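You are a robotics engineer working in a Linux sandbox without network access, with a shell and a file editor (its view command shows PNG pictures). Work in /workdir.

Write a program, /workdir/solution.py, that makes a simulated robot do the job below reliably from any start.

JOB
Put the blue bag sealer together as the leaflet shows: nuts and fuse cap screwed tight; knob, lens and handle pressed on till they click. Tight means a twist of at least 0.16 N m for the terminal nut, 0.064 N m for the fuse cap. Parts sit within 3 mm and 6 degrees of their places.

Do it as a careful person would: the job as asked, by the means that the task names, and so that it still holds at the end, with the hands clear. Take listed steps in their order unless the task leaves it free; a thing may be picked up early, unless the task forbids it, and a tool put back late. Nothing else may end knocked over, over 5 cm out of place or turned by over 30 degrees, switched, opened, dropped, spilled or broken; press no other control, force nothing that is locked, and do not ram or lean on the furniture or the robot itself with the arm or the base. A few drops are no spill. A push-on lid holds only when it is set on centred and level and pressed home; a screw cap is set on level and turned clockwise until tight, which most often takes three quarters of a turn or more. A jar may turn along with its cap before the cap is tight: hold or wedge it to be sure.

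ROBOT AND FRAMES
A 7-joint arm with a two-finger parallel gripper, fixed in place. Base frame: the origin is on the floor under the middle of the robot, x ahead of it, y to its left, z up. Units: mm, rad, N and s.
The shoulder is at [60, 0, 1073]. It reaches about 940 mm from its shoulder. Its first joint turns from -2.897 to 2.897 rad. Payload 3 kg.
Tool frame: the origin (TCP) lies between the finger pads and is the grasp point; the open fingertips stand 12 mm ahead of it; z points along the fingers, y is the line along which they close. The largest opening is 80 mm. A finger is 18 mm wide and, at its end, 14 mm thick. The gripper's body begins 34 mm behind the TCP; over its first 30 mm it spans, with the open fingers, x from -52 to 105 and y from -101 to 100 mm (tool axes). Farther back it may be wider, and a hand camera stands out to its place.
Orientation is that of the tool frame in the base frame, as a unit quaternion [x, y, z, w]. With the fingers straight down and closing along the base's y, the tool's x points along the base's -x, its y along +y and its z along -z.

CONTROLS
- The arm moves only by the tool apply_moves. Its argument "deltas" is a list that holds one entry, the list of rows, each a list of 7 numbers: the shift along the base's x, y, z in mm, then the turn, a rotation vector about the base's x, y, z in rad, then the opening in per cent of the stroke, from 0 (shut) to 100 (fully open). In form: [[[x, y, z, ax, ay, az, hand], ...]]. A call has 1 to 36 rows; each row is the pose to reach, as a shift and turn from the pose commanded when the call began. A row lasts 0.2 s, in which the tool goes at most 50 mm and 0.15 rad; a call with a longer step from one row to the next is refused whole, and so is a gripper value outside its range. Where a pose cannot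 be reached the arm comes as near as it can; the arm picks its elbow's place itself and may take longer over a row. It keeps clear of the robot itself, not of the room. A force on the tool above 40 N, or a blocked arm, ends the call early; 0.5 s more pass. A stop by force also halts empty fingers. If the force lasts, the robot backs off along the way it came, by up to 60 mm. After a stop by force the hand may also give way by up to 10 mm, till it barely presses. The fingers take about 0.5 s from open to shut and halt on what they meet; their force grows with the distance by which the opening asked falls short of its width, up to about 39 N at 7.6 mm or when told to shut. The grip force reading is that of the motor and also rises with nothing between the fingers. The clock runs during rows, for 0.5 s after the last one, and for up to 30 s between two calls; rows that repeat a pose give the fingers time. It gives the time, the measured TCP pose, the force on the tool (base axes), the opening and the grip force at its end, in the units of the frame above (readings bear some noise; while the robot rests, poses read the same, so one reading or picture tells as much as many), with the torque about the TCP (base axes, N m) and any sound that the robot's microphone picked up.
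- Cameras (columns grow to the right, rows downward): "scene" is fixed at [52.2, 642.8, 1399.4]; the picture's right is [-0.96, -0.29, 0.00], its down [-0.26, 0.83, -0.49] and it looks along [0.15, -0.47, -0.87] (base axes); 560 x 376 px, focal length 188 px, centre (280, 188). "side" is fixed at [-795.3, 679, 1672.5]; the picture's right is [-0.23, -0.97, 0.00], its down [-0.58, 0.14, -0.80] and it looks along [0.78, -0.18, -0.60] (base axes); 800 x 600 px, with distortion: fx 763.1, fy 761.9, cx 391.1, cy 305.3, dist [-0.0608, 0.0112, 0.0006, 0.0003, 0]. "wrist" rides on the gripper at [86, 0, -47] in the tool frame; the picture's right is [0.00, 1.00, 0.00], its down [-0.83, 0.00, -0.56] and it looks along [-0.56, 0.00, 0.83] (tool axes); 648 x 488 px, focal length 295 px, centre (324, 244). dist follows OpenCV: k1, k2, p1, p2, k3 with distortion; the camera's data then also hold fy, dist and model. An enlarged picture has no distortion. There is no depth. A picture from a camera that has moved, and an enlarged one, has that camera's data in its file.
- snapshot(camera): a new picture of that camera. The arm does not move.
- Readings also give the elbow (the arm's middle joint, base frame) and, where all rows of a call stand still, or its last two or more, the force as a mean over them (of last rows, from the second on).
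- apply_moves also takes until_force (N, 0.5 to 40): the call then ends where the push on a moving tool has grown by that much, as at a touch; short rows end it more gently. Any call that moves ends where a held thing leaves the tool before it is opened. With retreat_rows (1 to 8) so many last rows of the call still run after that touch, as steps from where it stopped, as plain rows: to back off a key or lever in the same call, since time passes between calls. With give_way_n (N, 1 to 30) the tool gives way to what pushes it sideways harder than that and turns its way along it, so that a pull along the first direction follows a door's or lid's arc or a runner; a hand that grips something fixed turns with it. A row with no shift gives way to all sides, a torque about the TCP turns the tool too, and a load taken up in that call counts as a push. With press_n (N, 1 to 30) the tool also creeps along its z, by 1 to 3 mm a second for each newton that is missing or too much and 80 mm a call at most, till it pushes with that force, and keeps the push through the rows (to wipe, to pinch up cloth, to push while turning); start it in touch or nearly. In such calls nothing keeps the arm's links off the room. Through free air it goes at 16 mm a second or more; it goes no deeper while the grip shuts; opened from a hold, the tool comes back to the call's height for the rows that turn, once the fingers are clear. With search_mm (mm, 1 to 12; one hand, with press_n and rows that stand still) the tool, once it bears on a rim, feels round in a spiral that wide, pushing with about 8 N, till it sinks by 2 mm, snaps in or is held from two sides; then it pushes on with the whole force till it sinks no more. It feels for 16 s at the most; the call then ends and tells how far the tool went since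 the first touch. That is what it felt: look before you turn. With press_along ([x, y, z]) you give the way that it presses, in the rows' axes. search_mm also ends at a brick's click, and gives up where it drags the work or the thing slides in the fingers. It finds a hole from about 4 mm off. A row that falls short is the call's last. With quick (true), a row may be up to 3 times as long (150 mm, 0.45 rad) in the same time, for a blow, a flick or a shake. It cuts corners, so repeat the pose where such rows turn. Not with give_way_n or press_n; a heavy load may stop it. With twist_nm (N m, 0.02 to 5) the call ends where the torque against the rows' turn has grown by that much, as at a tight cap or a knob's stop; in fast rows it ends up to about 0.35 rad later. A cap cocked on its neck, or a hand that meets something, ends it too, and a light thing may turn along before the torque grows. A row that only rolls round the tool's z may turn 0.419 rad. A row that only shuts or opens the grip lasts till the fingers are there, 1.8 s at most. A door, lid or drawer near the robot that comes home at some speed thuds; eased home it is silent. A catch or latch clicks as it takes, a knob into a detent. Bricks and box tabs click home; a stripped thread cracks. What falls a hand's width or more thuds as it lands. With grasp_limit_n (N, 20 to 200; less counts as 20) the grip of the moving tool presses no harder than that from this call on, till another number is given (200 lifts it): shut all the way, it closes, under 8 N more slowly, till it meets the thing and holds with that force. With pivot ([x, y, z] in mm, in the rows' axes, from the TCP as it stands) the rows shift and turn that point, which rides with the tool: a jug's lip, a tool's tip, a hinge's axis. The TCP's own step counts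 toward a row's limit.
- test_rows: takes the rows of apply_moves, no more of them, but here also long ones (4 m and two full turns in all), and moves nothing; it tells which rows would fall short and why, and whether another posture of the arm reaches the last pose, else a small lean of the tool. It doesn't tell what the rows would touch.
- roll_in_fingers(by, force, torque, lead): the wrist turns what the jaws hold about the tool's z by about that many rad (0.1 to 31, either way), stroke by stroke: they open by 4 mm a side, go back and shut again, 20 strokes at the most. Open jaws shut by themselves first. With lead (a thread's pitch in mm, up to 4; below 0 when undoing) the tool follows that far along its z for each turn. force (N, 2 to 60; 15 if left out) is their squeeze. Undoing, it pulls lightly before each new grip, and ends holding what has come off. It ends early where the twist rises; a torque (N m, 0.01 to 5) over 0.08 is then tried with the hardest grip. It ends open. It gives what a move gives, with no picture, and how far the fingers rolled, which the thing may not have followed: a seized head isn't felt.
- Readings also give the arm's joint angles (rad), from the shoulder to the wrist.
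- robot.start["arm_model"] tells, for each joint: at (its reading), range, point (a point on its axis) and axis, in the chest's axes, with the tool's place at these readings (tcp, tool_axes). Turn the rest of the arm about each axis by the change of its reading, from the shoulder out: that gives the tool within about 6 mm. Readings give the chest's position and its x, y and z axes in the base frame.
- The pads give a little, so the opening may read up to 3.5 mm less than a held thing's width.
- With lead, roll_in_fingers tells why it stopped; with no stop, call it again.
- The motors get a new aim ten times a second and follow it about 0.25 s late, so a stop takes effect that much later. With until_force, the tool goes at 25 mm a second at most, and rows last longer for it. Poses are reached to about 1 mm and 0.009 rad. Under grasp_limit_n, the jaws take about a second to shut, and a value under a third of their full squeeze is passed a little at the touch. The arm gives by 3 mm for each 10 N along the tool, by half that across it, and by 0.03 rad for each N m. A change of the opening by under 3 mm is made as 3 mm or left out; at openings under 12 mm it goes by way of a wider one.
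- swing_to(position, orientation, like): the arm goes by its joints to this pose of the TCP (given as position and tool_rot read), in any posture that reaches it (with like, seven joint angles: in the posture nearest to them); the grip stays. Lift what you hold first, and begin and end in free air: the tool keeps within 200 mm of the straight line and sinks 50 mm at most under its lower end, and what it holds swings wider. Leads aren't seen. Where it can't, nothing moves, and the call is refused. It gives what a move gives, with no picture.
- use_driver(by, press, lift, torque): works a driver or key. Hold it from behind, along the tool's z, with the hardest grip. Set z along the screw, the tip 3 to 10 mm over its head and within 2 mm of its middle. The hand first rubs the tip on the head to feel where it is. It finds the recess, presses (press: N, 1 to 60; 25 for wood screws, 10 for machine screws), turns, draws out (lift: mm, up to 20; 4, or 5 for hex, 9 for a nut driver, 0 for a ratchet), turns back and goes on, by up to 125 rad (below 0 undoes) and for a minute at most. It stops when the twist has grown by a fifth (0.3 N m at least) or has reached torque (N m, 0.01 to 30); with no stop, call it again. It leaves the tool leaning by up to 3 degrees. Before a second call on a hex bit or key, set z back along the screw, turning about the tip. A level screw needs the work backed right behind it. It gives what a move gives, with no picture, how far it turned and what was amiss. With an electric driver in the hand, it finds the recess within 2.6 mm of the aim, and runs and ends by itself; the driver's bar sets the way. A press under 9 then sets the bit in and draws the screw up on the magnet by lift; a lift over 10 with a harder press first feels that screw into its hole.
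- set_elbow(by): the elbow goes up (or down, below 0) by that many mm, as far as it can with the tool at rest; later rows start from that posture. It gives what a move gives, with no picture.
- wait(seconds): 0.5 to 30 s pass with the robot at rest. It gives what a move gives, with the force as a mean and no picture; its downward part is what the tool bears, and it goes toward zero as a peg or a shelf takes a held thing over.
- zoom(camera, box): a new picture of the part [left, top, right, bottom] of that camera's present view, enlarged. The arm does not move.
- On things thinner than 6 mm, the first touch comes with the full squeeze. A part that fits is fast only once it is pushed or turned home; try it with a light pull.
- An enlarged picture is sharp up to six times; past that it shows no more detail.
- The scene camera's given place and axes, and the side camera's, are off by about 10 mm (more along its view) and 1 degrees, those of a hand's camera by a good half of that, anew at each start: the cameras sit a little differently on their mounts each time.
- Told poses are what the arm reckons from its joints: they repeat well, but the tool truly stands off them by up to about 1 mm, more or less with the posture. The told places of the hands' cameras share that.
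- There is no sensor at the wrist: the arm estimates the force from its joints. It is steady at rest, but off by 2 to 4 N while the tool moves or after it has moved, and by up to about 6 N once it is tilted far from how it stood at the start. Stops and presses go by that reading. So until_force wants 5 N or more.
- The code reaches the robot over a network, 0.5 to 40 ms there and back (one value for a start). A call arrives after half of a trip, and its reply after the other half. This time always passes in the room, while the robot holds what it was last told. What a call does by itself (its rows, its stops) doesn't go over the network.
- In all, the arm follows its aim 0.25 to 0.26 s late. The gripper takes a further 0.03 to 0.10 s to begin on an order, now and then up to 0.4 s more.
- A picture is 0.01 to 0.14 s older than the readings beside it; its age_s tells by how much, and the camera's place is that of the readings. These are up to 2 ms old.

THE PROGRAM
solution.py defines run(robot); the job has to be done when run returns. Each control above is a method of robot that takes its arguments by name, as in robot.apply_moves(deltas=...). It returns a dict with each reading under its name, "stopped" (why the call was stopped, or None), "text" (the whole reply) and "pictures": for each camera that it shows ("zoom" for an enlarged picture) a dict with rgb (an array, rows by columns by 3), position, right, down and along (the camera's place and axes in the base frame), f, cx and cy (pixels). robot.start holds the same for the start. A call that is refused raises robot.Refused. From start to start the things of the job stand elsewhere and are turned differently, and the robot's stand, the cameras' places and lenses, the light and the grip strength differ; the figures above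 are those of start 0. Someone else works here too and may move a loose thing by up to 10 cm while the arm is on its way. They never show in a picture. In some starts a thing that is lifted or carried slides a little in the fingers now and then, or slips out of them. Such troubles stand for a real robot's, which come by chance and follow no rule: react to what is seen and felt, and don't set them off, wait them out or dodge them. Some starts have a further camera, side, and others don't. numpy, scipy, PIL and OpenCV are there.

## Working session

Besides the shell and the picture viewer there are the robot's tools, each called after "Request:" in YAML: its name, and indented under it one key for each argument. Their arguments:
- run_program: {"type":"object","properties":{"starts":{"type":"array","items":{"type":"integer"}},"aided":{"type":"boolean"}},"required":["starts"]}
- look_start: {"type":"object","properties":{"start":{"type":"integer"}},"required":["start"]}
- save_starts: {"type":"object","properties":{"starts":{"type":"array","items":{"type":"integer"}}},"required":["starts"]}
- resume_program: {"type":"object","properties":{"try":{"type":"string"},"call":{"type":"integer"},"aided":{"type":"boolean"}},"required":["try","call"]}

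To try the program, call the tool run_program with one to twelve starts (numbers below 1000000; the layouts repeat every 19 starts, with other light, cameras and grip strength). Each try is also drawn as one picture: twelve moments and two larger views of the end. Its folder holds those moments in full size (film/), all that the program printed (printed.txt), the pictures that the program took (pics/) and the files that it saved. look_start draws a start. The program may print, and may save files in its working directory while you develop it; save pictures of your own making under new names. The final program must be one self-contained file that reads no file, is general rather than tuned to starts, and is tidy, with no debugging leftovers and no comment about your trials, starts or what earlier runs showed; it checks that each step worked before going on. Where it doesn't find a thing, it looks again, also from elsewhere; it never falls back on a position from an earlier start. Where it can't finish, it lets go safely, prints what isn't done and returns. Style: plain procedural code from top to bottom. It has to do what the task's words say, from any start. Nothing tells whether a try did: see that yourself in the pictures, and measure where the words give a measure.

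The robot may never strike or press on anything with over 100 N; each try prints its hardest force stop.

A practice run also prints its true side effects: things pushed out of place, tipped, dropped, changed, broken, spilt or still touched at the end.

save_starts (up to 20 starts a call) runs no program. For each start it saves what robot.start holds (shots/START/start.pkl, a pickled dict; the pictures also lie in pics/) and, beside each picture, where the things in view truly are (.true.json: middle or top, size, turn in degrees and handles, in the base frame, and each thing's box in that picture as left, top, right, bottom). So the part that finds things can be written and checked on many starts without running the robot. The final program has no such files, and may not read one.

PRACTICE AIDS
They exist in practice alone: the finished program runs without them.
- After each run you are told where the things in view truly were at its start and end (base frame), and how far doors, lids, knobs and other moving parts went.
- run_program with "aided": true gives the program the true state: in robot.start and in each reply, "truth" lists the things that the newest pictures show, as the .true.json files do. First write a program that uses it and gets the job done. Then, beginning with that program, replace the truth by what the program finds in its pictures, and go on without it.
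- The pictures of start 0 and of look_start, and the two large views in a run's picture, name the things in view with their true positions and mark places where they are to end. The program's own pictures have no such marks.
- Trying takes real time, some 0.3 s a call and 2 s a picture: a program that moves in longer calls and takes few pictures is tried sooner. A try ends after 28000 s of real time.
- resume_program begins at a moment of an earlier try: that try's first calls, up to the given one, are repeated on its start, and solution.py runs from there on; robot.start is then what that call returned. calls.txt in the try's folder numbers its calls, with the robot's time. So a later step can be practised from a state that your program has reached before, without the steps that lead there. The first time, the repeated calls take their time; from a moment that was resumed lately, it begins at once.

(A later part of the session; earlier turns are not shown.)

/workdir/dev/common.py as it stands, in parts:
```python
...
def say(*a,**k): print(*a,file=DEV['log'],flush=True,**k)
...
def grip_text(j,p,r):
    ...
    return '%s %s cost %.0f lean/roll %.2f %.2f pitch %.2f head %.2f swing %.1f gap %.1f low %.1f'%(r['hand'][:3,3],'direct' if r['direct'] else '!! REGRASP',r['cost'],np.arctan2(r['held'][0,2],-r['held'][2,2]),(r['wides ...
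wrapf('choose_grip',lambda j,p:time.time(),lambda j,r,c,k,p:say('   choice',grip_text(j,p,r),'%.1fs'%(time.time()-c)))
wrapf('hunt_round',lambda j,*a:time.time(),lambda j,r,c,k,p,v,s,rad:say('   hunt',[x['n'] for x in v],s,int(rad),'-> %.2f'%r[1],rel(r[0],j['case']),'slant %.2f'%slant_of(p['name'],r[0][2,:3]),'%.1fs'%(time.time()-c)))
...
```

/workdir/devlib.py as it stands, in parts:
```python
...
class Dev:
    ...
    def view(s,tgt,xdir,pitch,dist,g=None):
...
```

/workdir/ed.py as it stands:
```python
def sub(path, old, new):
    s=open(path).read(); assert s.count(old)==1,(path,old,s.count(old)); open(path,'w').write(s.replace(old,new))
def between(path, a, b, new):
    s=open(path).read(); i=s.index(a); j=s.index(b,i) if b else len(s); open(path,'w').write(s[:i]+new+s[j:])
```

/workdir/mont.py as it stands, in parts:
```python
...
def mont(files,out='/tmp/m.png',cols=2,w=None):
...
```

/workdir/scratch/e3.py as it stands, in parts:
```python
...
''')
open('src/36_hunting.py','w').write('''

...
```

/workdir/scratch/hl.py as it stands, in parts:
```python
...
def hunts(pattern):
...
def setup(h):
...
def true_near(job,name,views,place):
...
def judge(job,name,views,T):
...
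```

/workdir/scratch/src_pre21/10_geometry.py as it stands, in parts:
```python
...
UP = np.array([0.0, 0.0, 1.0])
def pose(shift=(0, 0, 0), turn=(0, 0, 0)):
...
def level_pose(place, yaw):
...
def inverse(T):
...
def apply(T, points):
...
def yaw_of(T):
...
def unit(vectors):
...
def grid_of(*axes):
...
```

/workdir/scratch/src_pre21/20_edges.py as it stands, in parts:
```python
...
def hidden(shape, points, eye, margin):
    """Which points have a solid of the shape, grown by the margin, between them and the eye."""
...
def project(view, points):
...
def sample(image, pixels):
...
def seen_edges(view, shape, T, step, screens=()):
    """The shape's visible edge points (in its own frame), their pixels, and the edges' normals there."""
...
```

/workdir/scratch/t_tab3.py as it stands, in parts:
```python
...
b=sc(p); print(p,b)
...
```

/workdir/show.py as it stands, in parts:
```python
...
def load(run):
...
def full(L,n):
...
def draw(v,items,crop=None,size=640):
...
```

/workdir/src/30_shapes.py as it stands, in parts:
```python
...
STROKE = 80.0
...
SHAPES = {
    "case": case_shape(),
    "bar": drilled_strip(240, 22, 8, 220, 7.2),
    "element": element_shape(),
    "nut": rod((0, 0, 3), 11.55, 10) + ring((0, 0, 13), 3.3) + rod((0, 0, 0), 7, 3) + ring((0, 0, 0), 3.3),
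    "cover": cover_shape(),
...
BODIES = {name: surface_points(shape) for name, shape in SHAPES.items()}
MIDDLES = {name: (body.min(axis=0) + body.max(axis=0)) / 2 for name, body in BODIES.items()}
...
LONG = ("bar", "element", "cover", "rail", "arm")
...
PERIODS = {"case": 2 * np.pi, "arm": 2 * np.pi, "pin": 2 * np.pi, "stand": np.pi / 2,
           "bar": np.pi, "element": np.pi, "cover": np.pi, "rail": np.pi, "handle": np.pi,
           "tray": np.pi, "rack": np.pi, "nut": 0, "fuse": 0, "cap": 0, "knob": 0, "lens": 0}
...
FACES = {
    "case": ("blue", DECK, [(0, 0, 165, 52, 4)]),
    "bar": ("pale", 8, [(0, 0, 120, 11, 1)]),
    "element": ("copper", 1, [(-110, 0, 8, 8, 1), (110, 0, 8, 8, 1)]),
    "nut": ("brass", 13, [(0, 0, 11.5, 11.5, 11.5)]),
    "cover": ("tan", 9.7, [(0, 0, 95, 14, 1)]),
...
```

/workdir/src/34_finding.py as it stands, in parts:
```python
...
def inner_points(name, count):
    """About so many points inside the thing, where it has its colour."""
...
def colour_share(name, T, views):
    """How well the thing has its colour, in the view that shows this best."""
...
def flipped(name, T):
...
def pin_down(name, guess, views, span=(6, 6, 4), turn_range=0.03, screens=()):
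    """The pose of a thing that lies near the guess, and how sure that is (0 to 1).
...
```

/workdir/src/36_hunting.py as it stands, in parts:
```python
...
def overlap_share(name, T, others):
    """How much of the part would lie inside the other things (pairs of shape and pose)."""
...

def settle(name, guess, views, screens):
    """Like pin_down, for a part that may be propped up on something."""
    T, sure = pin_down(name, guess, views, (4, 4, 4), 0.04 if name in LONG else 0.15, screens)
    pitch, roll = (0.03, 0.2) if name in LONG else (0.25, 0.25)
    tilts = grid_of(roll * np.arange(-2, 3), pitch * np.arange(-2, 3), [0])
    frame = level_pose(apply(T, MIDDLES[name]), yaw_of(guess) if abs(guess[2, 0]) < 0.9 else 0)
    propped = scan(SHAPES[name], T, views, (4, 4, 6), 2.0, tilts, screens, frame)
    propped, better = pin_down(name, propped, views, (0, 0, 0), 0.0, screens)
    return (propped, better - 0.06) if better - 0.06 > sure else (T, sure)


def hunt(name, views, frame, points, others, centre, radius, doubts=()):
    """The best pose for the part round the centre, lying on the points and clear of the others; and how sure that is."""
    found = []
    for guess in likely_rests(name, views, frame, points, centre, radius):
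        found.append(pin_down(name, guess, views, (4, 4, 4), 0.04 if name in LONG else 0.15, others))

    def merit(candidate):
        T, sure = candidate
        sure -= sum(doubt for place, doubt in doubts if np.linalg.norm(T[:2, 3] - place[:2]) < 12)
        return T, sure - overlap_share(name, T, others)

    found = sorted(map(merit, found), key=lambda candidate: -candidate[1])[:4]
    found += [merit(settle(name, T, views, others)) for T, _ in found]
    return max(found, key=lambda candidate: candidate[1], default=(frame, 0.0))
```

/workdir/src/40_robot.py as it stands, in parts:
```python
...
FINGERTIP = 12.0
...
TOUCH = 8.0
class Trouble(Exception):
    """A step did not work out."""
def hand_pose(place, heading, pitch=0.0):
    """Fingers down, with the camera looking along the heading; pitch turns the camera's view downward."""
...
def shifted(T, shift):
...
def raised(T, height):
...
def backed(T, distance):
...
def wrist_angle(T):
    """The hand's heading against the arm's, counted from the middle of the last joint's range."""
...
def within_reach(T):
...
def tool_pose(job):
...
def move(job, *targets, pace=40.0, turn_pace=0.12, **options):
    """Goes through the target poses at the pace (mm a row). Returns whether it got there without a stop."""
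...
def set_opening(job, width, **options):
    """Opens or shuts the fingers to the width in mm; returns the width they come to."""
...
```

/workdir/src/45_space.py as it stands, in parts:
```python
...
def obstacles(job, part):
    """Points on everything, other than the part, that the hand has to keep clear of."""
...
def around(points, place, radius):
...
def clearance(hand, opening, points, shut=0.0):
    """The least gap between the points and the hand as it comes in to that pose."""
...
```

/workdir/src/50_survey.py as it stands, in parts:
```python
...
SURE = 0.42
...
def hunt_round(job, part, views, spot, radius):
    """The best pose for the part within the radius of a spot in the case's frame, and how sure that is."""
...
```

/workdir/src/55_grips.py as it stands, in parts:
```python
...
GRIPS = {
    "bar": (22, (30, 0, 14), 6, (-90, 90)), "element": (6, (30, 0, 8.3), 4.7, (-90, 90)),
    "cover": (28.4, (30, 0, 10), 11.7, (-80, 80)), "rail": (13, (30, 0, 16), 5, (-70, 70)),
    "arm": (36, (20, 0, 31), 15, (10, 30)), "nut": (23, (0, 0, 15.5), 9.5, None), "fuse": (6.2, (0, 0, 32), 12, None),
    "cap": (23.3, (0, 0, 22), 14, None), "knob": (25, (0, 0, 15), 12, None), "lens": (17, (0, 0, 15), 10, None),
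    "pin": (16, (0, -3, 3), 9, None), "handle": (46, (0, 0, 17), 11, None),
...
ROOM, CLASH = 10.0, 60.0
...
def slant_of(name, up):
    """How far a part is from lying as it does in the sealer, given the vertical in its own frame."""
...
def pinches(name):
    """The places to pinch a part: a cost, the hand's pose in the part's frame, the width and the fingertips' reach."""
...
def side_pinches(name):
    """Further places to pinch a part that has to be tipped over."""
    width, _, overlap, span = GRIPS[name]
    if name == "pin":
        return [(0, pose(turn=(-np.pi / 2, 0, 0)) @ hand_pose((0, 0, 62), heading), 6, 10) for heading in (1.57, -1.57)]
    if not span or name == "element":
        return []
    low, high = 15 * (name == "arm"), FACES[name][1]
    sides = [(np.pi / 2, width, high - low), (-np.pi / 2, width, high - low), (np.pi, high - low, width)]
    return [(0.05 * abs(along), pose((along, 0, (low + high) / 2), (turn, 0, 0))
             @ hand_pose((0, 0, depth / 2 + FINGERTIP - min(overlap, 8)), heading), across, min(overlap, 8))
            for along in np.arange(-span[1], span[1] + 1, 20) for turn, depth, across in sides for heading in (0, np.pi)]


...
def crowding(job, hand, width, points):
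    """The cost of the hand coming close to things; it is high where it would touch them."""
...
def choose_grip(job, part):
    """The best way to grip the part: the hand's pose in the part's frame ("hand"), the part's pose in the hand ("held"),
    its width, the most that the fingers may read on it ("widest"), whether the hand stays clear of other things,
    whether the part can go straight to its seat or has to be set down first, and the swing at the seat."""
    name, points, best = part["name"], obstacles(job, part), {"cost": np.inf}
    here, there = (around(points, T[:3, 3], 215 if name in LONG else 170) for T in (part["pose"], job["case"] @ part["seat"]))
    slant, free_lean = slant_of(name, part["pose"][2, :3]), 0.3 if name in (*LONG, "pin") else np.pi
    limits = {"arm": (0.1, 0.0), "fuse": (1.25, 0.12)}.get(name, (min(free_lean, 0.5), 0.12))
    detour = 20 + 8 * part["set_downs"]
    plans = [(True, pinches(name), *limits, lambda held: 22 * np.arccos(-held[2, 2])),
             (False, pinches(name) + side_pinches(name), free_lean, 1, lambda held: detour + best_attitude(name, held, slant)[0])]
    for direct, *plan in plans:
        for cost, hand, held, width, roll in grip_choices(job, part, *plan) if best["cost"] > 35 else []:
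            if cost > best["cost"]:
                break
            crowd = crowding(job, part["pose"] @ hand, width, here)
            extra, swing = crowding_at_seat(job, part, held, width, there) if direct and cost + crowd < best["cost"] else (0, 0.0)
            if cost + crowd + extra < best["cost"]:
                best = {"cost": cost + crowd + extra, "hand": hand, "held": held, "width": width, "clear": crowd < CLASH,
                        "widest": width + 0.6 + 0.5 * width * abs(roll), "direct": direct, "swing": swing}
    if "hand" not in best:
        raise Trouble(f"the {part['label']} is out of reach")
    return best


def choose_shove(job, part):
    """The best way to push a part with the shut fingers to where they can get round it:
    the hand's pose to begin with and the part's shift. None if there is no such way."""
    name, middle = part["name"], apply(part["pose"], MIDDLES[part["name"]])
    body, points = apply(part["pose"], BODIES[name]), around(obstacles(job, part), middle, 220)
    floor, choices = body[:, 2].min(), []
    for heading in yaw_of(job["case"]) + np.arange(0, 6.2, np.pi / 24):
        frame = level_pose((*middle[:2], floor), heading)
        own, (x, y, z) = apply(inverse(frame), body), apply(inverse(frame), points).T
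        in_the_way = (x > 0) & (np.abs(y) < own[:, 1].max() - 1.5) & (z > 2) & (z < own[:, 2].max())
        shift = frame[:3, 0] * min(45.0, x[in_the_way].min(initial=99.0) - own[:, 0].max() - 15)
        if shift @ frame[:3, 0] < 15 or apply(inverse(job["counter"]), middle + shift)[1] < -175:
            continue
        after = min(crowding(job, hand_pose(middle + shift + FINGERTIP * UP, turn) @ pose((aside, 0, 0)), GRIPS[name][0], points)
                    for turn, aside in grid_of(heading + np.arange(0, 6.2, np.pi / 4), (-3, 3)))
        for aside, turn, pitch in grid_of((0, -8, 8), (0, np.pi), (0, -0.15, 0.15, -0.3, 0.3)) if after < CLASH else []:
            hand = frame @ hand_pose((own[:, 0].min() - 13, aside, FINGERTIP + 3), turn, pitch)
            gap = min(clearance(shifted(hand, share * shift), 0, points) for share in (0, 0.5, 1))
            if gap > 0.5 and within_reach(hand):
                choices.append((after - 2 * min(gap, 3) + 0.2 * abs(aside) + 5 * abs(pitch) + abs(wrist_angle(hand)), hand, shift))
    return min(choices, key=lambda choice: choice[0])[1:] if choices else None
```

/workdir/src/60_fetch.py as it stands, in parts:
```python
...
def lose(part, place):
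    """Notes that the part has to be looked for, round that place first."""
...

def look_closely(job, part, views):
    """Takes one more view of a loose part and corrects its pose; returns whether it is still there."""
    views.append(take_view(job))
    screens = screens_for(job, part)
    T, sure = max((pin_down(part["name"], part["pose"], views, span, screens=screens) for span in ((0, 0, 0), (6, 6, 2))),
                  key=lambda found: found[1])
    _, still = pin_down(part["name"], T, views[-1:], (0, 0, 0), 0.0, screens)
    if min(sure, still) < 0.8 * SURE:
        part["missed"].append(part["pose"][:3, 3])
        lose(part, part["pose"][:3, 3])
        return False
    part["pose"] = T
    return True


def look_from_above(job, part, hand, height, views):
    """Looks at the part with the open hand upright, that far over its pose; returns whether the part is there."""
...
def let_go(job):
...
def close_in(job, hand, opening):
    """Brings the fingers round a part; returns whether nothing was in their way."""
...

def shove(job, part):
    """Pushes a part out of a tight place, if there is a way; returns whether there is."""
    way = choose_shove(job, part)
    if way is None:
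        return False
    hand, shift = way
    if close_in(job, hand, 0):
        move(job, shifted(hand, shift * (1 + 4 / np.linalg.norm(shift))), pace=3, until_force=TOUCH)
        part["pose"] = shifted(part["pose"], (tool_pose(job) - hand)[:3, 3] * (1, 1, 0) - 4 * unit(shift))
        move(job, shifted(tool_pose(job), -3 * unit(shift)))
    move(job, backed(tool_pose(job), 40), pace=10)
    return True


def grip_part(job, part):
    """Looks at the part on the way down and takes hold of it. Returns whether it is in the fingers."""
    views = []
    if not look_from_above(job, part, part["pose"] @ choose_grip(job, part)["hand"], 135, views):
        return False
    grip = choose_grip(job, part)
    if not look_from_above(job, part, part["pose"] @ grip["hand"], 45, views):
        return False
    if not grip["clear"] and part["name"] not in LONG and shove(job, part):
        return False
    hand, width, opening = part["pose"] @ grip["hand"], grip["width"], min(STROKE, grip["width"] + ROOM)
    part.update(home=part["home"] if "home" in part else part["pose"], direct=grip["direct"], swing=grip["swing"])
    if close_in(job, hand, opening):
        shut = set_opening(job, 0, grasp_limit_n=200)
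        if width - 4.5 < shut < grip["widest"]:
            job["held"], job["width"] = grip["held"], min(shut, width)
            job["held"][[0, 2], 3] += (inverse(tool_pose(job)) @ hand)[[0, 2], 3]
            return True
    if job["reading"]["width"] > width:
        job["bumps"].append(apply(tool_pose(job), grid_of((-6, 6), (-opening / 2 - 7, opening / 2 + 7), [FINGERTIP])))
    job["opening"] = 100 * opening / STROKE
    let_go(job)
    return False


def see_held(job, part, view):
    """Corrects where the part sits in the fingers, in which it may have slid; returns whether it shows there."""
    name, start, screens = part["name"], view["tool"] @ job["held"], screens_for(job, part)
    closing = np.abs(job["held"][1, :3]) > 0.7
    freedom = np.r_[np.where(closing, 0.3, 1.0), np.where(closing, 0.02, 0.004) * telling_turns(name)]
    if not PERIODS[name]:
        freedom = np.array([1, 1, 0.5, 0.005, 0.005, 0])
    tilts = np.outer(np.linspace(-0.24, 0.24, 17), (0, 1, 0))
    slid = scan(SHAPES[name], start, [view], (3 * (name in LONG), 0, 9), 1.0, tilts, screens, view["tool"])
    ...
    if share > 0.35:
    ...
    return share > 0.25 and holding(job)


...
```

```bash
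cd /workdir && cat > /tmp/e.py <<'EOF'
from ed import *
F='src/36_hunting.py'
sub(F,'''    return max(found, key=lambda candidate: candidate[1], default=(frame, 0.0))
''','''    T, sure = max(found, key=lambda candidate: candidate[1], default=(frame, 0.0))
    return way_up(T, views, others) if name == "nut" and T[2, 2] > 0.8 else T, sure
''')
sub(F,'''def hunt(name,''','''def way_up(T, views, screens):
    """The pose of a nut that seems upright, turned over if its collar shows on top; the collar's edges are faint."""
    (_, upright), (over, share) = (pin_down("nut", guess, views, (4, 4, 8), 0.0, screens) for guess in (T, flipped("nut", T)))
    return over if share > upright - 0.21 and share > SURE else T


def hunt(name,''')
EOF
./py /tmp/e.py; awk '/## heating/,/## fuse$/' runs/028_start110/dev.txt | sed -n '12,27p' | cut -c1-170; awk '/## hinge/,0' runs/028_start106/dev.txt | sed -n '14,24p' | cut -c1-170;  awk '/## heating/,/## term/' runs/028_start109/dev.txt | sed -n '14,20p' | cut -c1-170; awk '/## terminal nut by/,/## terminal nut at/' runs/028_start109/dev.txt | grep -E "choice|grip|touch|SHOVE" | sed -n '4,18p' | cut -c1-170
```

```text
   case#62 True 0.75 0.75 [0.4 0.  0.1] [ 0  0 -1]
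   hunt [60, 62, 64] [-54.  -15.3   0. ] 70 -> 0.85 [-76.  -22.5  60.6] [ 0 -1 14] slant 0.00 32.9s
   hunt [66, 68, 70] [-76.  -22.5  60.6] 29 -> 0.85 [-76.1 -22.6  60.9] [    0     0 -3128] slant 0.00 22.4s
  found [-76.1 -22.6  60.9] [    0     0 -3128]
   TRUE heating element [-76.2 -23.   60.7] yaw 1 tilt 7 [59. 63.]
   choice [-30.    0.    8.3] direct cost 74 lean/roll -0.00 -0.00 pitch 0.00 head -3.13 swing 0.0 gap -3.0 low 57.1 19.8s
   look#72 True 0.92 0.92 0.92 [-0.4 -0.  -0. ] [ 0  0 -1] at [-75.7 -22.6  60.9] [    1     0 -3128]
   choice [-30.    0.    8.3] direct cost 74 lean/roll -0.00 -0.00 pitch 0.00 head -3.13 swing 0.0 gap -3.0 low 57.1 21.5s
   look#74 True 0.90 0.90 0.88 [-0.   0.1 -0.2] [0 0 0] at [-75.7 -22.7  60.7] [    1     0 -3128]
  #76 apply {'until_force': 8.0} [-46.1 -21.8  89.7] F [-0.1, -0.6, 1.4] w 16.0 | stopped in row 4: touch
  #77 apply {'until_force': 8.0} [-46.2 -21.7  89.7] F [-1.1, -0.6, 2.9] w 16.0 | stopped in row 3: touch
  grip False w 80.0 force 0.1 at [-44.9 -22.  134.8 heading -3.12 wrist 0.45
   choice [-30.    0.    8.3] direct cost 75 lean/roll -0.00 -0.00 pitch 0.00 head -3.13 swing 0.0 gap -3.6 low 57.0 20.2s
   look#82 True 0.93 0.93 0.93 [ 0.4  0.  -0. ] [0 0 0] at [-76.  -22.7  60.7] [    1     0 -3128]
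   choice [-30.    0.    8.3] direct cost 74 lean/roll -0.00 -0.00 pitch 0.00 head -3.13 swing 0.0 gap -3.3 low 57.0 18.5s
   look#84 True 0.90 0.90 0.86 [-0.1  0.2  0.1] [0 0 1] at [-75.9 -22.8  60.8] [    1     0 -3128]
   hunt [683, 685, 687] [ 34.4 -87.7   5.5] 13 -> 0.43 [  54.8 -107.6    9. ] [-71 -30 833] slant 0.07 6.6s
  found [  54.8 -107.6    9. ] [-71 -30 833]
   TRUE hinge pin [ 34.5 -87.9   6.3] yaw 32 tilt 85 [-8. 20.]
   choice [-0.  -3.8  7. ] direct cost 96 lean/roll -0.07 0.12 pitch 0.00 head 2.40 swing 0.0 gap -8.7 low 0.9 0.2s
   look#689 True 0.48 0.48 0.50 [ 0.3 -0.5 -0. ] [-40   1  -8] at [  55.4 -107.7    9. ] [-109  -46  825]
   choice [-0.  -3.9  7. ] direct cost 97 lean/roll -0.08 0.12 pitch 0.03 head 2.40 swing 0.0 gap -9.1 low 0.8 0.2s
   look#691 True 0.48 0.48 0.60 [0.3 0.1 0.1] [ 13   2 -18] at [  55.5 -107.4    9.1] [-96 -40 807]
  !! SHOVE False [  55.5 -107.4    9.1] [  55.5 -107.4    9.1]
  #693 apply {'until_force': 8.0} [  56.3 -110.6   29.6] F [1.3, -1.1, -1.6] w 26.0 | stopped in row 5: touch
  #694 apply {'until_force': 8.0} [  56.5 -110.7   28.2] F [-1.9, -1.0, 1.9] w 26.0 | stopped in row 2: touch
  grip False w 79.7 force 0.0 at [  54.4 -112.2   73.  heading 2.38 wrist 0.12
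   hunt [70, 72, 74] [-127.4  -28.3   60.4] 29 -> 0.86 [-127.5  -28.3   60.2] [ 0  1 67] slant 0.00 27.0s
  found [-127.5  -28.3   60.2] [ 0  1 67]
   TRUE heating element [-126.3  -27.8   61.1] yaw 4 tilt 0 [60. 61.]
   choice [-70.    0.    8.3] direct cost 5 lean/roll -0.00 -0.00 pitch 0.00 head 0.07 swing 0.0 gap 4.5 low 56.7 0.3s
   look#76 True 0.90 0.90 0.90 [ 0.3 -0.1 -0. ] [0 1 1] at [-127.2  -28.3   60.2] [ 0  2 67]
   choice [-70.    0.    8.3] direct cost 5 lean/roll -0.00 -0.00 pitch 0.00 head 0.07 swing 0.0 gap 4.5 low 56.7 0.2s
   look#78 True 0.87 0.87 0.82 [ 0.2  0.1 -0.5] [0 1 0] at [-127.   -28.2   59.7] [ 0  2 67]
   choice [ 6.  0. 12.] !! REGRASP cost 116 lean/roll 1.04 0.00 pitch -0.53 head 3.12 swing 0.0 gap -4.1 low 5.7 0.7s
   choice [ 6.  0. 12.] !! REGRASP cost 115 lean/roll 1.04 0.00 pitch -0.53 head 3.12 swing 0.0 gap -3.9 low 5.7 1.3s
  !! SHOVE False [222.1  -8.3  15. ] [222.1  -8.3  15. ]
  #129 apply {'until_force': 8.0} [244.2  -7.9  38.5] F [-0.6, -1.4, 3.6] w 33.0 | stopped in row 4: touch
  #130 apply {'until_force': 8.0} [244.1  -8.4  38.3] F [0.0, -0.6, 3.1] w 33.0 | stopped in row 3: touch
  grip False w 79.9 force 0.1 at [255.1  -9.7  80.5 heading 3.11 wrist 1.06
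   choice [ 6.  0. 12.] !! REGRASP cost 115 lean/roll 1.04 0.00 pitch -0.53 head 3.11 swing 0.0 gap -3.7 low 6.0 0.7s
   choice [ 6.  0. 12.] !! REGRASP cost 115 lean/roll 1.04 0.00 pitch -0.53 head 3.11 swing 0.0 gap -3.7 low 6.0 1.6s
  !! SHOVE False [222.   -8.6  14.9] [222.   -8.6  14.9]
  #139 apply {'until_force': 8.0} [244.6  -7.8  38.7] F [-1.1, -1.6, 2.8] w 33.0 | stopped in row 4: touch
  #140 apply {'until_force': 8.0} [244.3  -8.7  37.9] F [-0.5, -1.0, 2.6] w 33.0 | stopped in row 3: touch
  grip False w 79.9 force 0.0 at [255.9  -9.6  80.1 heading 3.11 wrist 1.06
   choice [ 6.  0. 12.] !! REGRASP cost 115 lean/roll 1.04 0.00 pitch -0.53 head 3.11 swing 0.0 gap -3.8 low 5.9 1.2s
   choice [ 6.  0. 12.] !! REGRASP cost 115 lean/roll 1.04 0.00 pitch -0.53 head 3.11 swing 0.0 gap -3.7 low 5.9 0.8s
  !! SHOVE False [221.9  -8.5  14.8] [221.9  -8.5  14.8]
```

```bash
cd /workdir && cat > scratch/t_h.py <<'EOF'
exec(open('/workdir/scratch/hl.py').read())
H=[h for h in hunts(sys.argv[1]) if h['name'] in sys.argv[2].split(',')]
pick=[int(x) for x in sys.argv[3].split(',')] if len(sys.argv)>3 else None
ims=[]
for h in H:
    if pick and h['views'][0] not in pick: continue
    if pick: pick.remove(h['views'][0]); pick.append(-1)
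    job,part,views=setup(h); name=h['name']; t0=time.time()
    T,sure=hunt_round(job,part,views,h['spot'],h['radius'])
    print(h['run'][4:],name,h['views'][0],h['radius'],'%.2f (was %.2f)'%(sure,h['old']),'col %.2f'%colour_share(name,T,views),judge(job,name,views,T),'%.0fs'%(time.time()-t0),flush=True)
    if os.environ.get('PIC'): ims+= [draw(v,[(name,T,[])],True,size=330) for v in views]
if ims: mont(ims,out=os.environ['PIC'],cols=3)
EOF
awk '/## fuse cap/,/## timer/' runs/028_start108/dev.txt | grep -E "hunt|TRUE" | cut -c1-150; (PIC=/tmp/a.png ./py scratch/t_h.py '028_start10[68]' cap,knob 459,473,487,501,$(awk '/## fuse cap/,/## timer/' runs/028_start108/dev.txt | grep -E "hunt" | head -2 | sed 's/.*hunt \[\([0-9]*\),.*/\1/' | paste -sd,) > /tmp/a.txt 2>&1 &  PIC=/tmp/b.png ./py scratch/t_h.py '028_*' pin 677,683,1777,1783,1040,644 > /tmp/b.txt 2>&1; wait); cat /tmp/a.txt /tmp/b.txt | cut -c1-190; python3 -c "
import sys; sys.path.insert(0,'/workdir')
from mont import mont
mont(['/tmp/a.png','/tmp/b.png'],cols=2,w=800)"
```

```text
   hunt [717, 719, 721] [178.3 -71.4   0. ] 70 -> 0.44 [249.4  -8.8  -1.6] [ -139 -1708  -118] slant 1.71 14.0s
   hunt [723, 725, 727] [236.2  -6.7  -3.5] 14 -> 0.70 [223.6   0.5  -0.4] [2212  -17 2212] slant 1.57 8.2s
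   TRUE fuse cap [185.2 -72.6  13.2] yaw 14 tilt 0 [ 0. 27.]
start106 knob 459 14 0.47 (was 0.44) col 0.36 err   0.8 tilt  89/ 90 at [174. -42.  12.] 6s
start106 knob 473 14 0.61 (was 0.62) col 0.59 err   1.2 tilt  90/ 90 at [174. -42.  12.] 5s
start106 knob 487 14 0.55 (was 0.43) col 0.61 err   1.3 tilt  79/ 90 at [174. -42.  12.] 5s
start106 knob 501 14 0.53 (was 0.33) col 0.61 err   0.7 tilt  89/ 90 at [174. -42.  12.] 6s
start108 cap 717 70 0.43 (was 0.44) col 0.79 err  80.7 tilt  89/  0 at [184. -73.  13.] 6s
start108 cap 723 14 0.90 (was 0.70) col 0.50 err  75.7 tilt  99/  0 at [184. -73.  13.] 4s
start106 pin 677 70 0.47 (was 0.47) col 0.85 err   0.8 tilt  97/ 85 at [ 35. -88.   6.] 10s
start106 pin 683 13 0.43 (was 0.43) col 0.71 err   1.3 tilt  94/ 85 at [ 35. -88.   6.] 7s
start107 pin 1777 70 0.38 (was 0.37) col 0.76 err  13.8 tilt  82/ 85 at [   3. -122.    6.] 10s
start107 pin 1783 13 0.32 (was 0.32) col 0.51 err  14.0 tilt  85/ 85 at [   3. -122.    6.] 7s
start110 pin 644 13 0.48 (was 0.50) col 0.35 err 870.6 tilt  79/ 90 at [383.  66.  17.] 5s
start111 pin 1040 70 0.35 (was 0.36) col 0.34 err 217.3 tilt  89/ 82 at [ 114. -198.    5.] 8s
```

View /tmp/m.png

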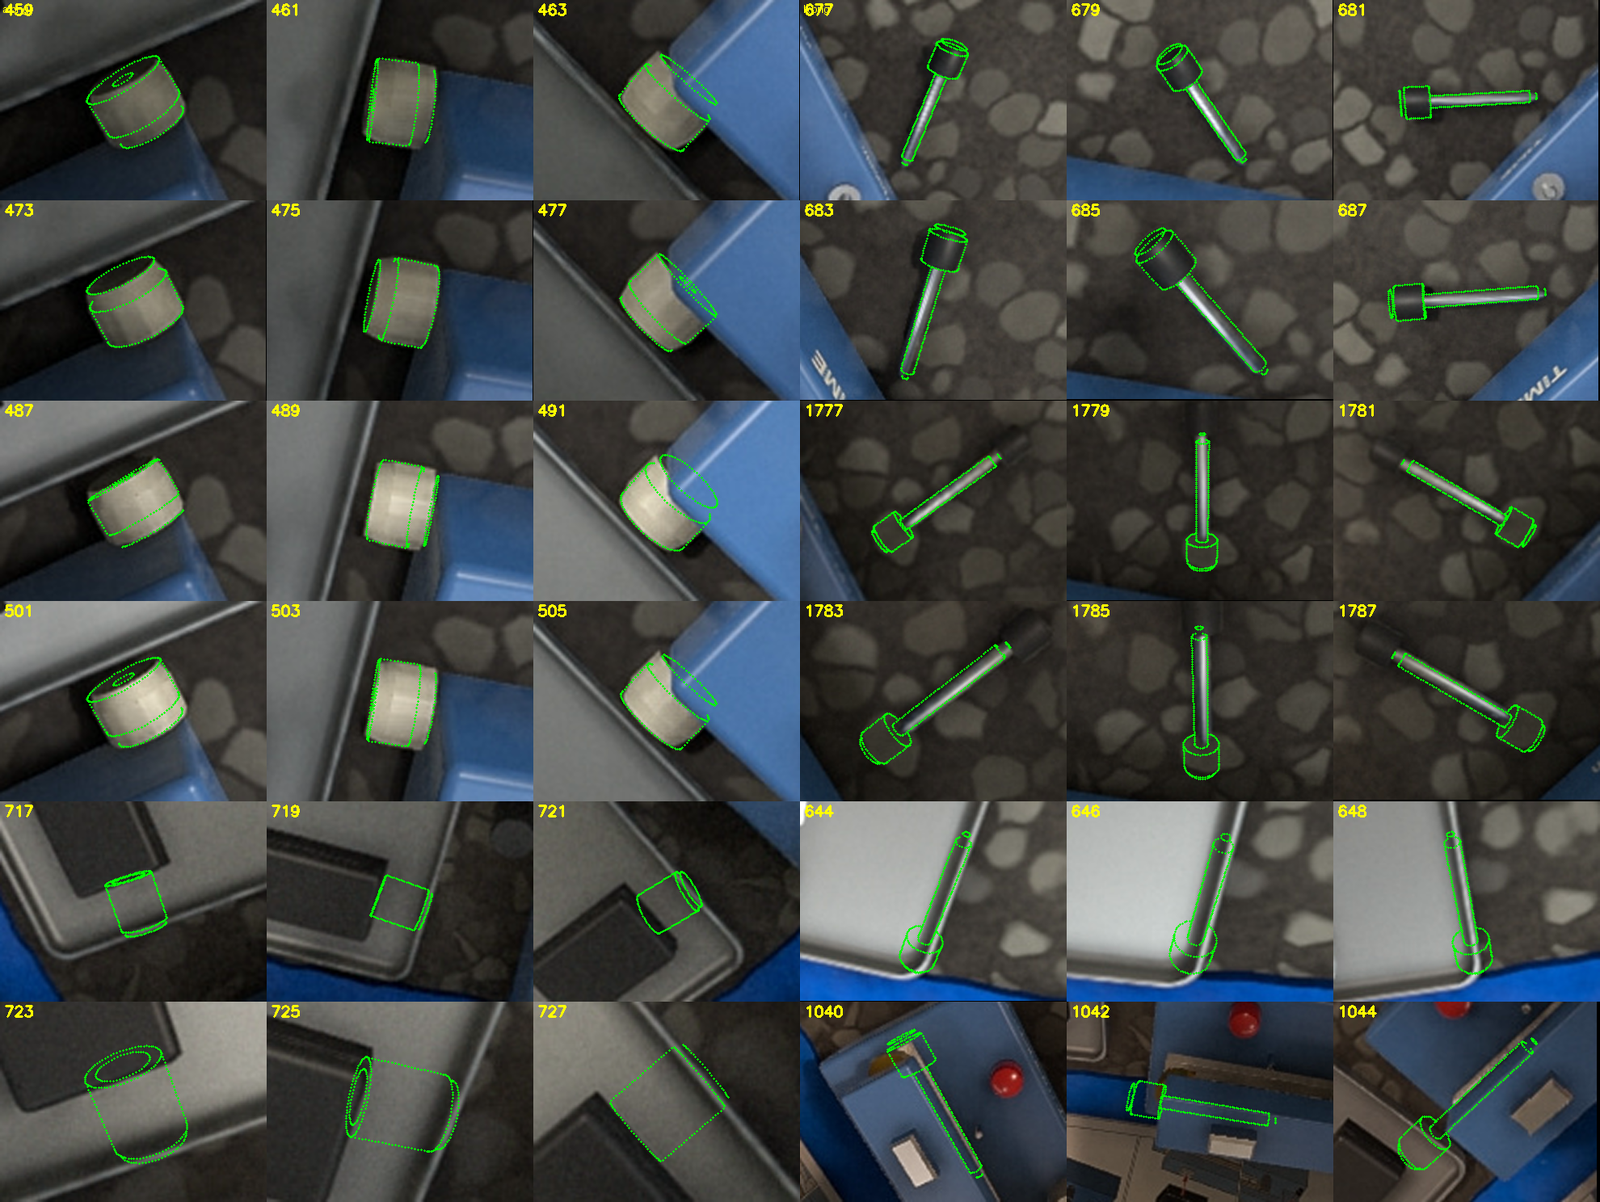

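```bash
cd /workdir && cat > /tmp/t.py <<'EOF'
exec(open('/workdir/scratch/hl.py').read())
def dark(name,T,views):
    return [round(float(np.median(sample(v['colours'],project(v,apply(T,inner_points(name,100))))[:,0])),2) for v in views]
for run in sorted(glob.glob('/workdir/runs/028_*'))+sorted(glob.glob('/workdir/runs/025_start6[0-4]')):
    run=run.split('/')[-1]; L=load(run); seen=set()
    for nm,T,q,ns,sc,who in L['fits']:
        if nm in('cap','pin','handle') and len(ns)==3 and q>.3:
            V=[L['V'][n] for n in ns]; t=true_near(None,nm,V,apply(T,MIDDLES[nm]))
            e=np.linalg.norm(apply(T,MIDDLES[nm])-t['centre']) if t else 999
            key=(nm,ns[0],e<3)
            if key in seen or 3<e<10 or (e>3 and q<.42) or ns[0]<30: continue
            seen.add(key); V=[full(L,n) for n in ns]
            print(run[9:],nm,ns[0],'OK ' if e<3 else 'bad','%.2f'%q,'z%d'%(apply(T,MIDDLES[nm])[2]-702),dark(nm,T,V))
EOF
./py /tmp/t.py | sort -k4,4 -k2,2 | awk '{printf "%s | ", $0; if(NR%2==0) print ""}' | head -40
```

```text
107 cap 1509 OK  0.56 z12 [-1.99, -1.91, -1.97] | 107 cap 1515 OK  0.59 z12 [-1.45, -1.74, -2.04] | 
107 cap 1536 OK  0.68 z13 [-0.47, -0.41, -0.61] | 107 cap 1542 OK  0.70 z14 [-0.31, -0.26, -0.61] | 
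108 cap 717 OK  0.36 z14 [-0.86, -0.59, -1.03] | 108 cap 831 OK  0.43 z14 [-0.74, -0.89, -0.36] | 
108 cap 865 OK  0.45 z14 [-0.29, -0.94, -0.4] | 110 cap 224 OK  0.67 z24 [-0.75, -1.15, -1.16] | 
110 cap 236 OK  0.68 z21 [-1.09, -1.23, -1.52] | 110 cap 257 OK  0.53 z15 [-0.61, -0.63, -0.74] | 
110 cap 263 OK  0.65 z14 [-0.55, -0.66, -0.73] | 110 cap 283 OK  0.54 z15 [-0.83, -0.6, -0.75] | 
110 cap 289 OK  0.47 z15 [-0.74, -0.66, -0.63] | 110 cap 309 OK  0.66 z15 [-0.78, -0.59, -0.71] | 
110 cap 315 OK  0.54 z15 [-0.75, -0.63, -0.62] | 110 cap 335 OK  0.61 z15 [-0.7, -0.43, -0.7] | 
110 cap 341 OK  0.61 z14 [-0.88, -0.74, -0.7] | 110 cap 361 OK  0.55 z19 [-0.43, -0.4, -0.67] | 
110 cap 367 OK  0.55 z17 [-0.43, -0.62, -0.58] | 111 cap 838 OK  0.69 z14 [-0.74, -0.63, -0.88] | 
111 cap 844 OK  0.60 z14 [-0.72, -0.79, -0.91] | 111 cap 864 OK  0.76 z17 [-0.54, -0.52, -0.71] | 
111 cap 870 OK  0.76 z17 [-0.56, -0.52, -0.73] | 106 handle 521 OK  0.75 z14 [-0.36, -0.35, -0.77] | 
107 handle 1803 OK  0.83 z14 [-0.62, -0.53, -0.43] | 108 handle 831 OK  0.74 z14 [-0.57, -0.5, -0.64] | 
108 handle 865 OK  0.79 z14 [-0.53, -0.77, -0.67] | 110 handle 624 OK  0.84 z14 [-0.65, -0.76, -0.58] | 
61 handle 401 OK  0.59 z15 [-0.6, -0.47, -0.6] | 106 pin 519 OK  0.61 z16 [-0.64, -0.82, -0.87] | 
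106 pin 677 OK  0.46 z5 [-0.81, -0.73, -0.62] | 106 pin 683 OK  0.43 z6 [-0.42, -0.41, -0.33] | 
107 pin 1777 OK  0.33 z5 [-1.01, -0.93, -0.85] | 107 pin 1809 OK  0.37 z5 [-0.79, -0.74, -1.13] | 
108 pin 829 OK  0.62 z17 [-0.49, -0.64, -0.81] | 108 pin 863 OK  0.55 z17 [-0.62, -0.56, -0.6] | 
110 pin 622 OK  0.50 z15 [-0.87, -0.51, -0.75] | 110 pin 624 OK  0.50 z17 [-0.76, -0.77, -0.53] | 
111 pin 1040 OK  0.40 z4 [-1.1, -1.02, -0.82] | 107 cap 1509 bad 0.45 z28 [-1.89, -1.59, -1.38] | 
107 cap 1515 bad 0.50 z23 [-2.46, -1.79, -2.41] | 107 cap 1536 bad 0.43 z4 [-0.6, -0.16, -0.74] | 
108 cap 717 bad 0.47 z-3 [-0.04, -0.09, -0.47] | 108 cap 723 bad 0.45 z0 [0.16, -0.04, -0.02] | 
110 cap 224 bad 0.45 z36 [-0.79, -0.69, -0.78] | 110 cap 289 bad 0.46 z2 [-0.44, -0.86, -0.91] | 
110 cap 341 bad 0.44 z-1 [-0.53, -0.65, -0.81] | 107 handle 1803 bad 0.52 z14 [-0.55, -0.51, -0.43] | 
108 handle 831 bad 0.48 z14 [-0.45, -0.47, -0.62] | 108 handle 865 bad 0.50 z14 [-0.51, -0.75, -0.65] | 
110 handle 622 bad 0.50 z12 [-0.75, -0.62, -0.58] | 107 pin 1777 bad 0.50 z57 [-0.25, 0.09, -0.16] | 
107 pin 1801 bad 0.49 z10 [-0.13, -0.18, 0.04] | 107 pin 1803 bad 0.47 z6 [-0.64, -0.42, -0.08] | 
107 pin 1805 bad 0.57 z92 [-0.69, -0.75, 0.5] | 107 pin 1811 bad 0.53 z7 [-0.52, -0.46, 0.18] | 
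107 pin 1813 bad 0.56 z11 [-0.05, 0.37, -1.19] | 107 pin 1815 bad 0.49 z12 [0.18, -0.25, -0.28] | 
107 pin 1817 bad 0.44 z5 [-0.16, -0.09, -0.07] | 110 pin 622 bad 0.42 z-3 [0.1, 0.32, 0.16] | 
110 pin 624 bad 0.54 z8 [-0.48, -0.23, -0.09] | 110 pin 626 bad 0.52 z54 [-0.74, -0.04, 0.45] | 
110 pin 630 bad 0.48 z59 [-1.35, -1.33, -0.85] | 110 pin 632 bad 0.45 z16 [-0.4, -0.4, -0.7] | 
110 pin 634 bad 0.50 z10 [0.12, 0.48, -0.05] | 110 pin 636 bad 0.50 z6 [0.28, 0.21, -0.25] | 
110 pin 644 bad 0.54 z6 [-0.02, -0.01, 0.03] | 111 pin 1040 bad 0.43 z15 [0.23, -0.06, 0.19] | 
111 pin 1052 bad 0.50 z7 [-0.34, -0.47, -0.69] | 111 pin 1058 bad 0.51 z7 [0.06, 0.03, -0.22] | 
61 pin 365 bad 0.51 z17 [0.05, 0.41, 0.19] | 61 pin 371 bad 0.52 z0 [-0.29, -0.53, -0.49] | 
61 pin 389 bad 0.42 z13 [-0.09, -0.97, -0.17] | 61 pin 399 bad 0.42 z40 [-0.11, -0.95, 0.4] | 
61 pin 401 bad 0.45 z6 [-0.1, 0.37, 0.16] | 61 pin 417 bad 0.75 z1 [0.02, -0.68, -0.71] | 
```

```bash
cd /workdir && cat > /tmp/e.py <<'EOF'
from ed import *
F='src/36_hunting.py'
sub(F,'''def settle(name''','''def credit(name, T, views, others):
    """How much a find's score counts: less if it is mostly hidden. A black part's edges are faint, but it has to look dark."""
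    shown, whole = (sum(len(seen_edges(view, SHAPES[name], T, 3.0, screens)["points"]) for view in views) for screens in (others, ()))
    lightest = max(np.median(sample(view["colours"], project(view, apply(T, inner_points(name, 100))))[:, 0]) for view in views)
    return min(1.0, 2 * shown / max(whole, 1)) * (np.clip(-lightest / 0.25, 0.4, 1.3) if FACES[name][0] == "black" else 1.0)


def settle(name''')
sub(F,'''        sure -= sum(doubt for place, doubt in doubts if np.linalg.norm(T[:2, 3] - place[:2]) < 12)
        return T, sure - overlap_share(name, T, others)
''','''        sunk = max(0.0, frame[2, 3] - 3 - apply(T, BODIES[name])[:, 2].min())
        doubted = sum(doubt for place, doubt in doubts if np.linalg.norm(T[:2, 3] - place[:2]) < 12)
        return T, sure * credit(name, T, views, others) - overlap_share(name, T, others) - 0.05 * sunk - doubted
''')
F='src/55_grips.py'
sub(F,'''    if not span or name == "element":
        return []
''','''    if name == "element":
        return [(0, hand_pose((along, 0, 8.3), 0), 16, overlap) for along in (-122, -116, -110, 110, 116, 122)]
    if not span:
        return []
''')
sub(F,'''    whether the part can go straight to its seat or has to be set down first, and the swing at the seat."""''',
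'''    whether the part can go straight to its seat or has to be set down first, and the swing at the seat.
    None if the hand can't get at the part."""''')
sub(F,'''    if "hand" not in best:
        raise Trouble(f"the {part['label']} is out of reach")
    return best
''','''    return best if "hand" in best else None
''')
between(F,'def choose_shove(job, part):',None,'''def plain_holds(name, T, heading):
    """A few upright poses of the hand on a part that lies at T, each with the part's width."""
    if PERIODS[name] and slant_of(name, T[2, :3]) < 0.3:
        return [(raised(T @ pinch, 4 if name == "pin" else 2), width) for _, pinch, width, _ in pinches(name)]
    return [(hand_pose(apply(T, MIDDLES[name]) + FINGERTIP * UP, turn) @ pose((aside, 0, 0)), GRIPS[name][0])
            for turn, aside in grid_of(heading + np.arange(0, 6.2, np.pi / 4), (-3, 3))]


def ways_out(job, part, points):
    """The ways to shift a part to where the fingers can get round it: a cost, a frame under the part with its x
    that way, and the shift."""
    name, middle = part["name"], apply(part["pose"], MIDDLES[part["name"]])
    body, ways = apply(part["pose"], BODIES[name]), []
    for heading in yaw_of(part["pose"] if name in LONG else job["case"]) + np.arange(0, 6.2, np.pi / 24):
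        frame = level_pose((*middle[:2], body[:, 2].min()), heading)
        own, (x, y, z) = apply(inverse(frame), body), apply(inverse(frame), points).T
        in_the_way = (x > 0) & (np.abs(y) < own[:, 1].max() - 1.5) & (z > 2) & (z < max(6, own[:, 2].max()))
        shift = frame[:3, 0] * min(45.0, x[in_the_way].min(initial=999.0) - own[:, 0].max() - 15)
        if shift @ frame[:3, 0] > 15 and apply(inverse(job["counter"]), middle + shift)[1] > -175:
            after = min(crowding(job, *hold, points) for hold in plain_holds(name, shifted(part["pose"], shift), heading))
            room = np.hypot(x - np.linalg.norm(shift), y)[z > 2].min(initial=60.0)
            ways += [(after - 0.1 * room, frame, shift)] if after < CLASH else []
    return ways


def behind(own):
    """Poses of the shut fingers that push a part along x, each with a cost and its distance from the part."""
    return [(0.2 * abs(aside) + 5 * abs(pitch), hand_pose((own[:, 0].min() - 13, aside, FINGERTIP + 3), turn, pitch), 4)
            for aside, turn, pitch in grid_of((0, -8, 8), (0, np.pi), (0, -0.15, 0.15, -0.3, 0.3))]


def on_top(own):
    """Like poses that draw a part along by pressing on its top."""
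    top = own[own[:, 2] > own[:, 2].max() - 1.5]
    return [(0.2 * np.hypot(x, y), hand_pose(top.mean(axis=0) + (x, y, FINGERTIP - 2), turn), 0)
            for x, y, turn in grid_of(np.linspace(-1, 1, 5) * (0.3 * np.ptp(top[:, 0]) + 3), (-6, 0, 6), np.arange(8) * np.pi / 4)]


def choose_shove(job, part):
    """The best way to move a part out of a tight place with the shut fingers: the hand's pose to begin with,
    its distance from the part, and the part's shift. None if there is no such way."""
    body = apply(part["pose"], BODIES[part["name"]])
    points = around(obstacles(job, part), body.mean(axis=0), 220)
    ways, choices = sorted(ways_out(job, part, points), key=lambda way: way[0])[:12], []
    for touches in (behind, on_top):
        for cost, frame, shift in ways if not choices else []:
            for extra, touch, slack in touches(apply(inverse(frame), body)):
                hand = frame @ touch
                gap = min(clearance(shifted(hand, share * shift), 0, points) for share in (0, 0.5, 1))
                if gap > 0.5 - 2 * (touches is on_top) and within_reach(hand):
                    choices.append((cost + extra - 2 * min(gap, 3) + abs(wrist_angle(hand)), hand, slack, shift))
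    return min(choices, key=lambda choice: choice[0])[1:] if choices else None
''')
F='src/60_fetch.py'
between(F,'def shove(job, part):','def see_held','''def shove(job, part):
    """Moves a part out of a tight place, if there is a way; returns whether there is."""
    way = choose_shove(job, part)
    if way is None:
        return False
    hand, slack, shift = way
    if close_in(job, hand, 0):
        move(job, shifted(tool_pose(job), shift + slack * unit(shift) - 0.7 * UP), pace=3, until_force=1.5 * TOUCH)
        part["pose"] = shifted(part["pose"], (tool_pose(job) - hand)[:3, 3] * (1, 1, 0) - slack * unit(shift))
        move(job, shifted(tool_pose(job), 2 * UP - slack * unit(shift)))
    move(job, backed(tool_pose(job), 40), pace=10)
    return True


def size_up(job, part):
    """Looks at the part twice on the way down; returns the grip for it, or None if it is not there to be taken."""
    views, grip = [], None
    for height in (135, 45):
        grip = choose_grip(job, part)
        if grip is None or not look_from_above(job, part, part["pose"] @ grip["hand"], height, views):
            doubt(part)
            return None
    return grip


def grip_part(job, part):
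    """Takes hold of the part, or makes room round it first. Returns whether it is in the fingers."""
    grip = size_up(job, part)
    if grip is None or not grip["clear"] and (part["name"] not in LONG or job["bumps"]) and shove(job, part):
        return False
    hand, width, opening = part["pose"] @ grip["hand"], grip["width"], min(STROKE, grip["width"] + ROOM)
    part.update(home=part["home"] if "home" in part else part["pose"], direct=grip["direct"], swing=grip["swing"])
    if close_in(job, hand, opening):
        shut = set_opening(job, 0, grasp_limit_n=200)
        if width - 4.5 < shut < grip["widest"]:
            job["held"], job["width"] = grip["held"], min(shut, width)
            job["held"][[0, 2], 3] += (inverse(tool_pose(job)) @ hand)[[0, 2], 3]
            return True
    if job["reading"]["width"] > width:
        job["bumps"].append(apply(tool_pose(job), grid_of((-6, 6), (-opening / 2 - 7, opening / 2 + 7), [FINGERTIP])))
    else:
        doubt(part)
    job["opening"] = 100 * opening / STROKE
    let_go(job)
    return False


''')
sub(F,'''    if min(sure, still) < 0.8 * SURE:
        part["missed"].append(part["pose"][:3, 3])
        lose(part, part["pose"][:3, 3])
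        return False
''','''    if min(sure, still) < (0.6 if FACES[part["name"]][0] == "black" and part["last"] is not None else 0.8) * SURE:
        return False
''')
sub(F,'''def look_closely(''','''def doubt(part):
    """Notes that the part is not where it was taken to be."""
    part["missed"].append(part["pose"][:3, 3])
    lose(part, part["pose"][:3, 3])


def look_closely(''')
sub('dev/common.py',"say('   choice',grip_text(j,p,r),","say('   choice',grip_text(j,p,r) if r else '!! NONE',")
EOF
./py /tmp/e.py; cat scratch/t_shove.py | head -20; grep -n "def clearance" -A5 src/45_space.py | head -3
```

```text
exec(open('/workdir/scratch/t_grip.py').read().split("if __name__")[0])
j=state('024_start55',10); p=j['parts'][10]; C=inverse(j['case'])
t=time.time(); h,s=choose_shove(j,p); print(time.time()-t,apply(C,h[:3,3]),C[:3,:3]@s,wrap(heading_of(h)-yaw_of(j['case'])),h[2,:3],lowest_point(h,0)-j['case'][2,3])
p['pose']=shifted(p['pose'],s); tell(j,p)
30:def clearance(hand, opening, points, shut=0.0):
31-    """The least gap between the points and the hand as it comes in to that pose."""
32-    x, y, z = apply(inverse(hand), points).T
```

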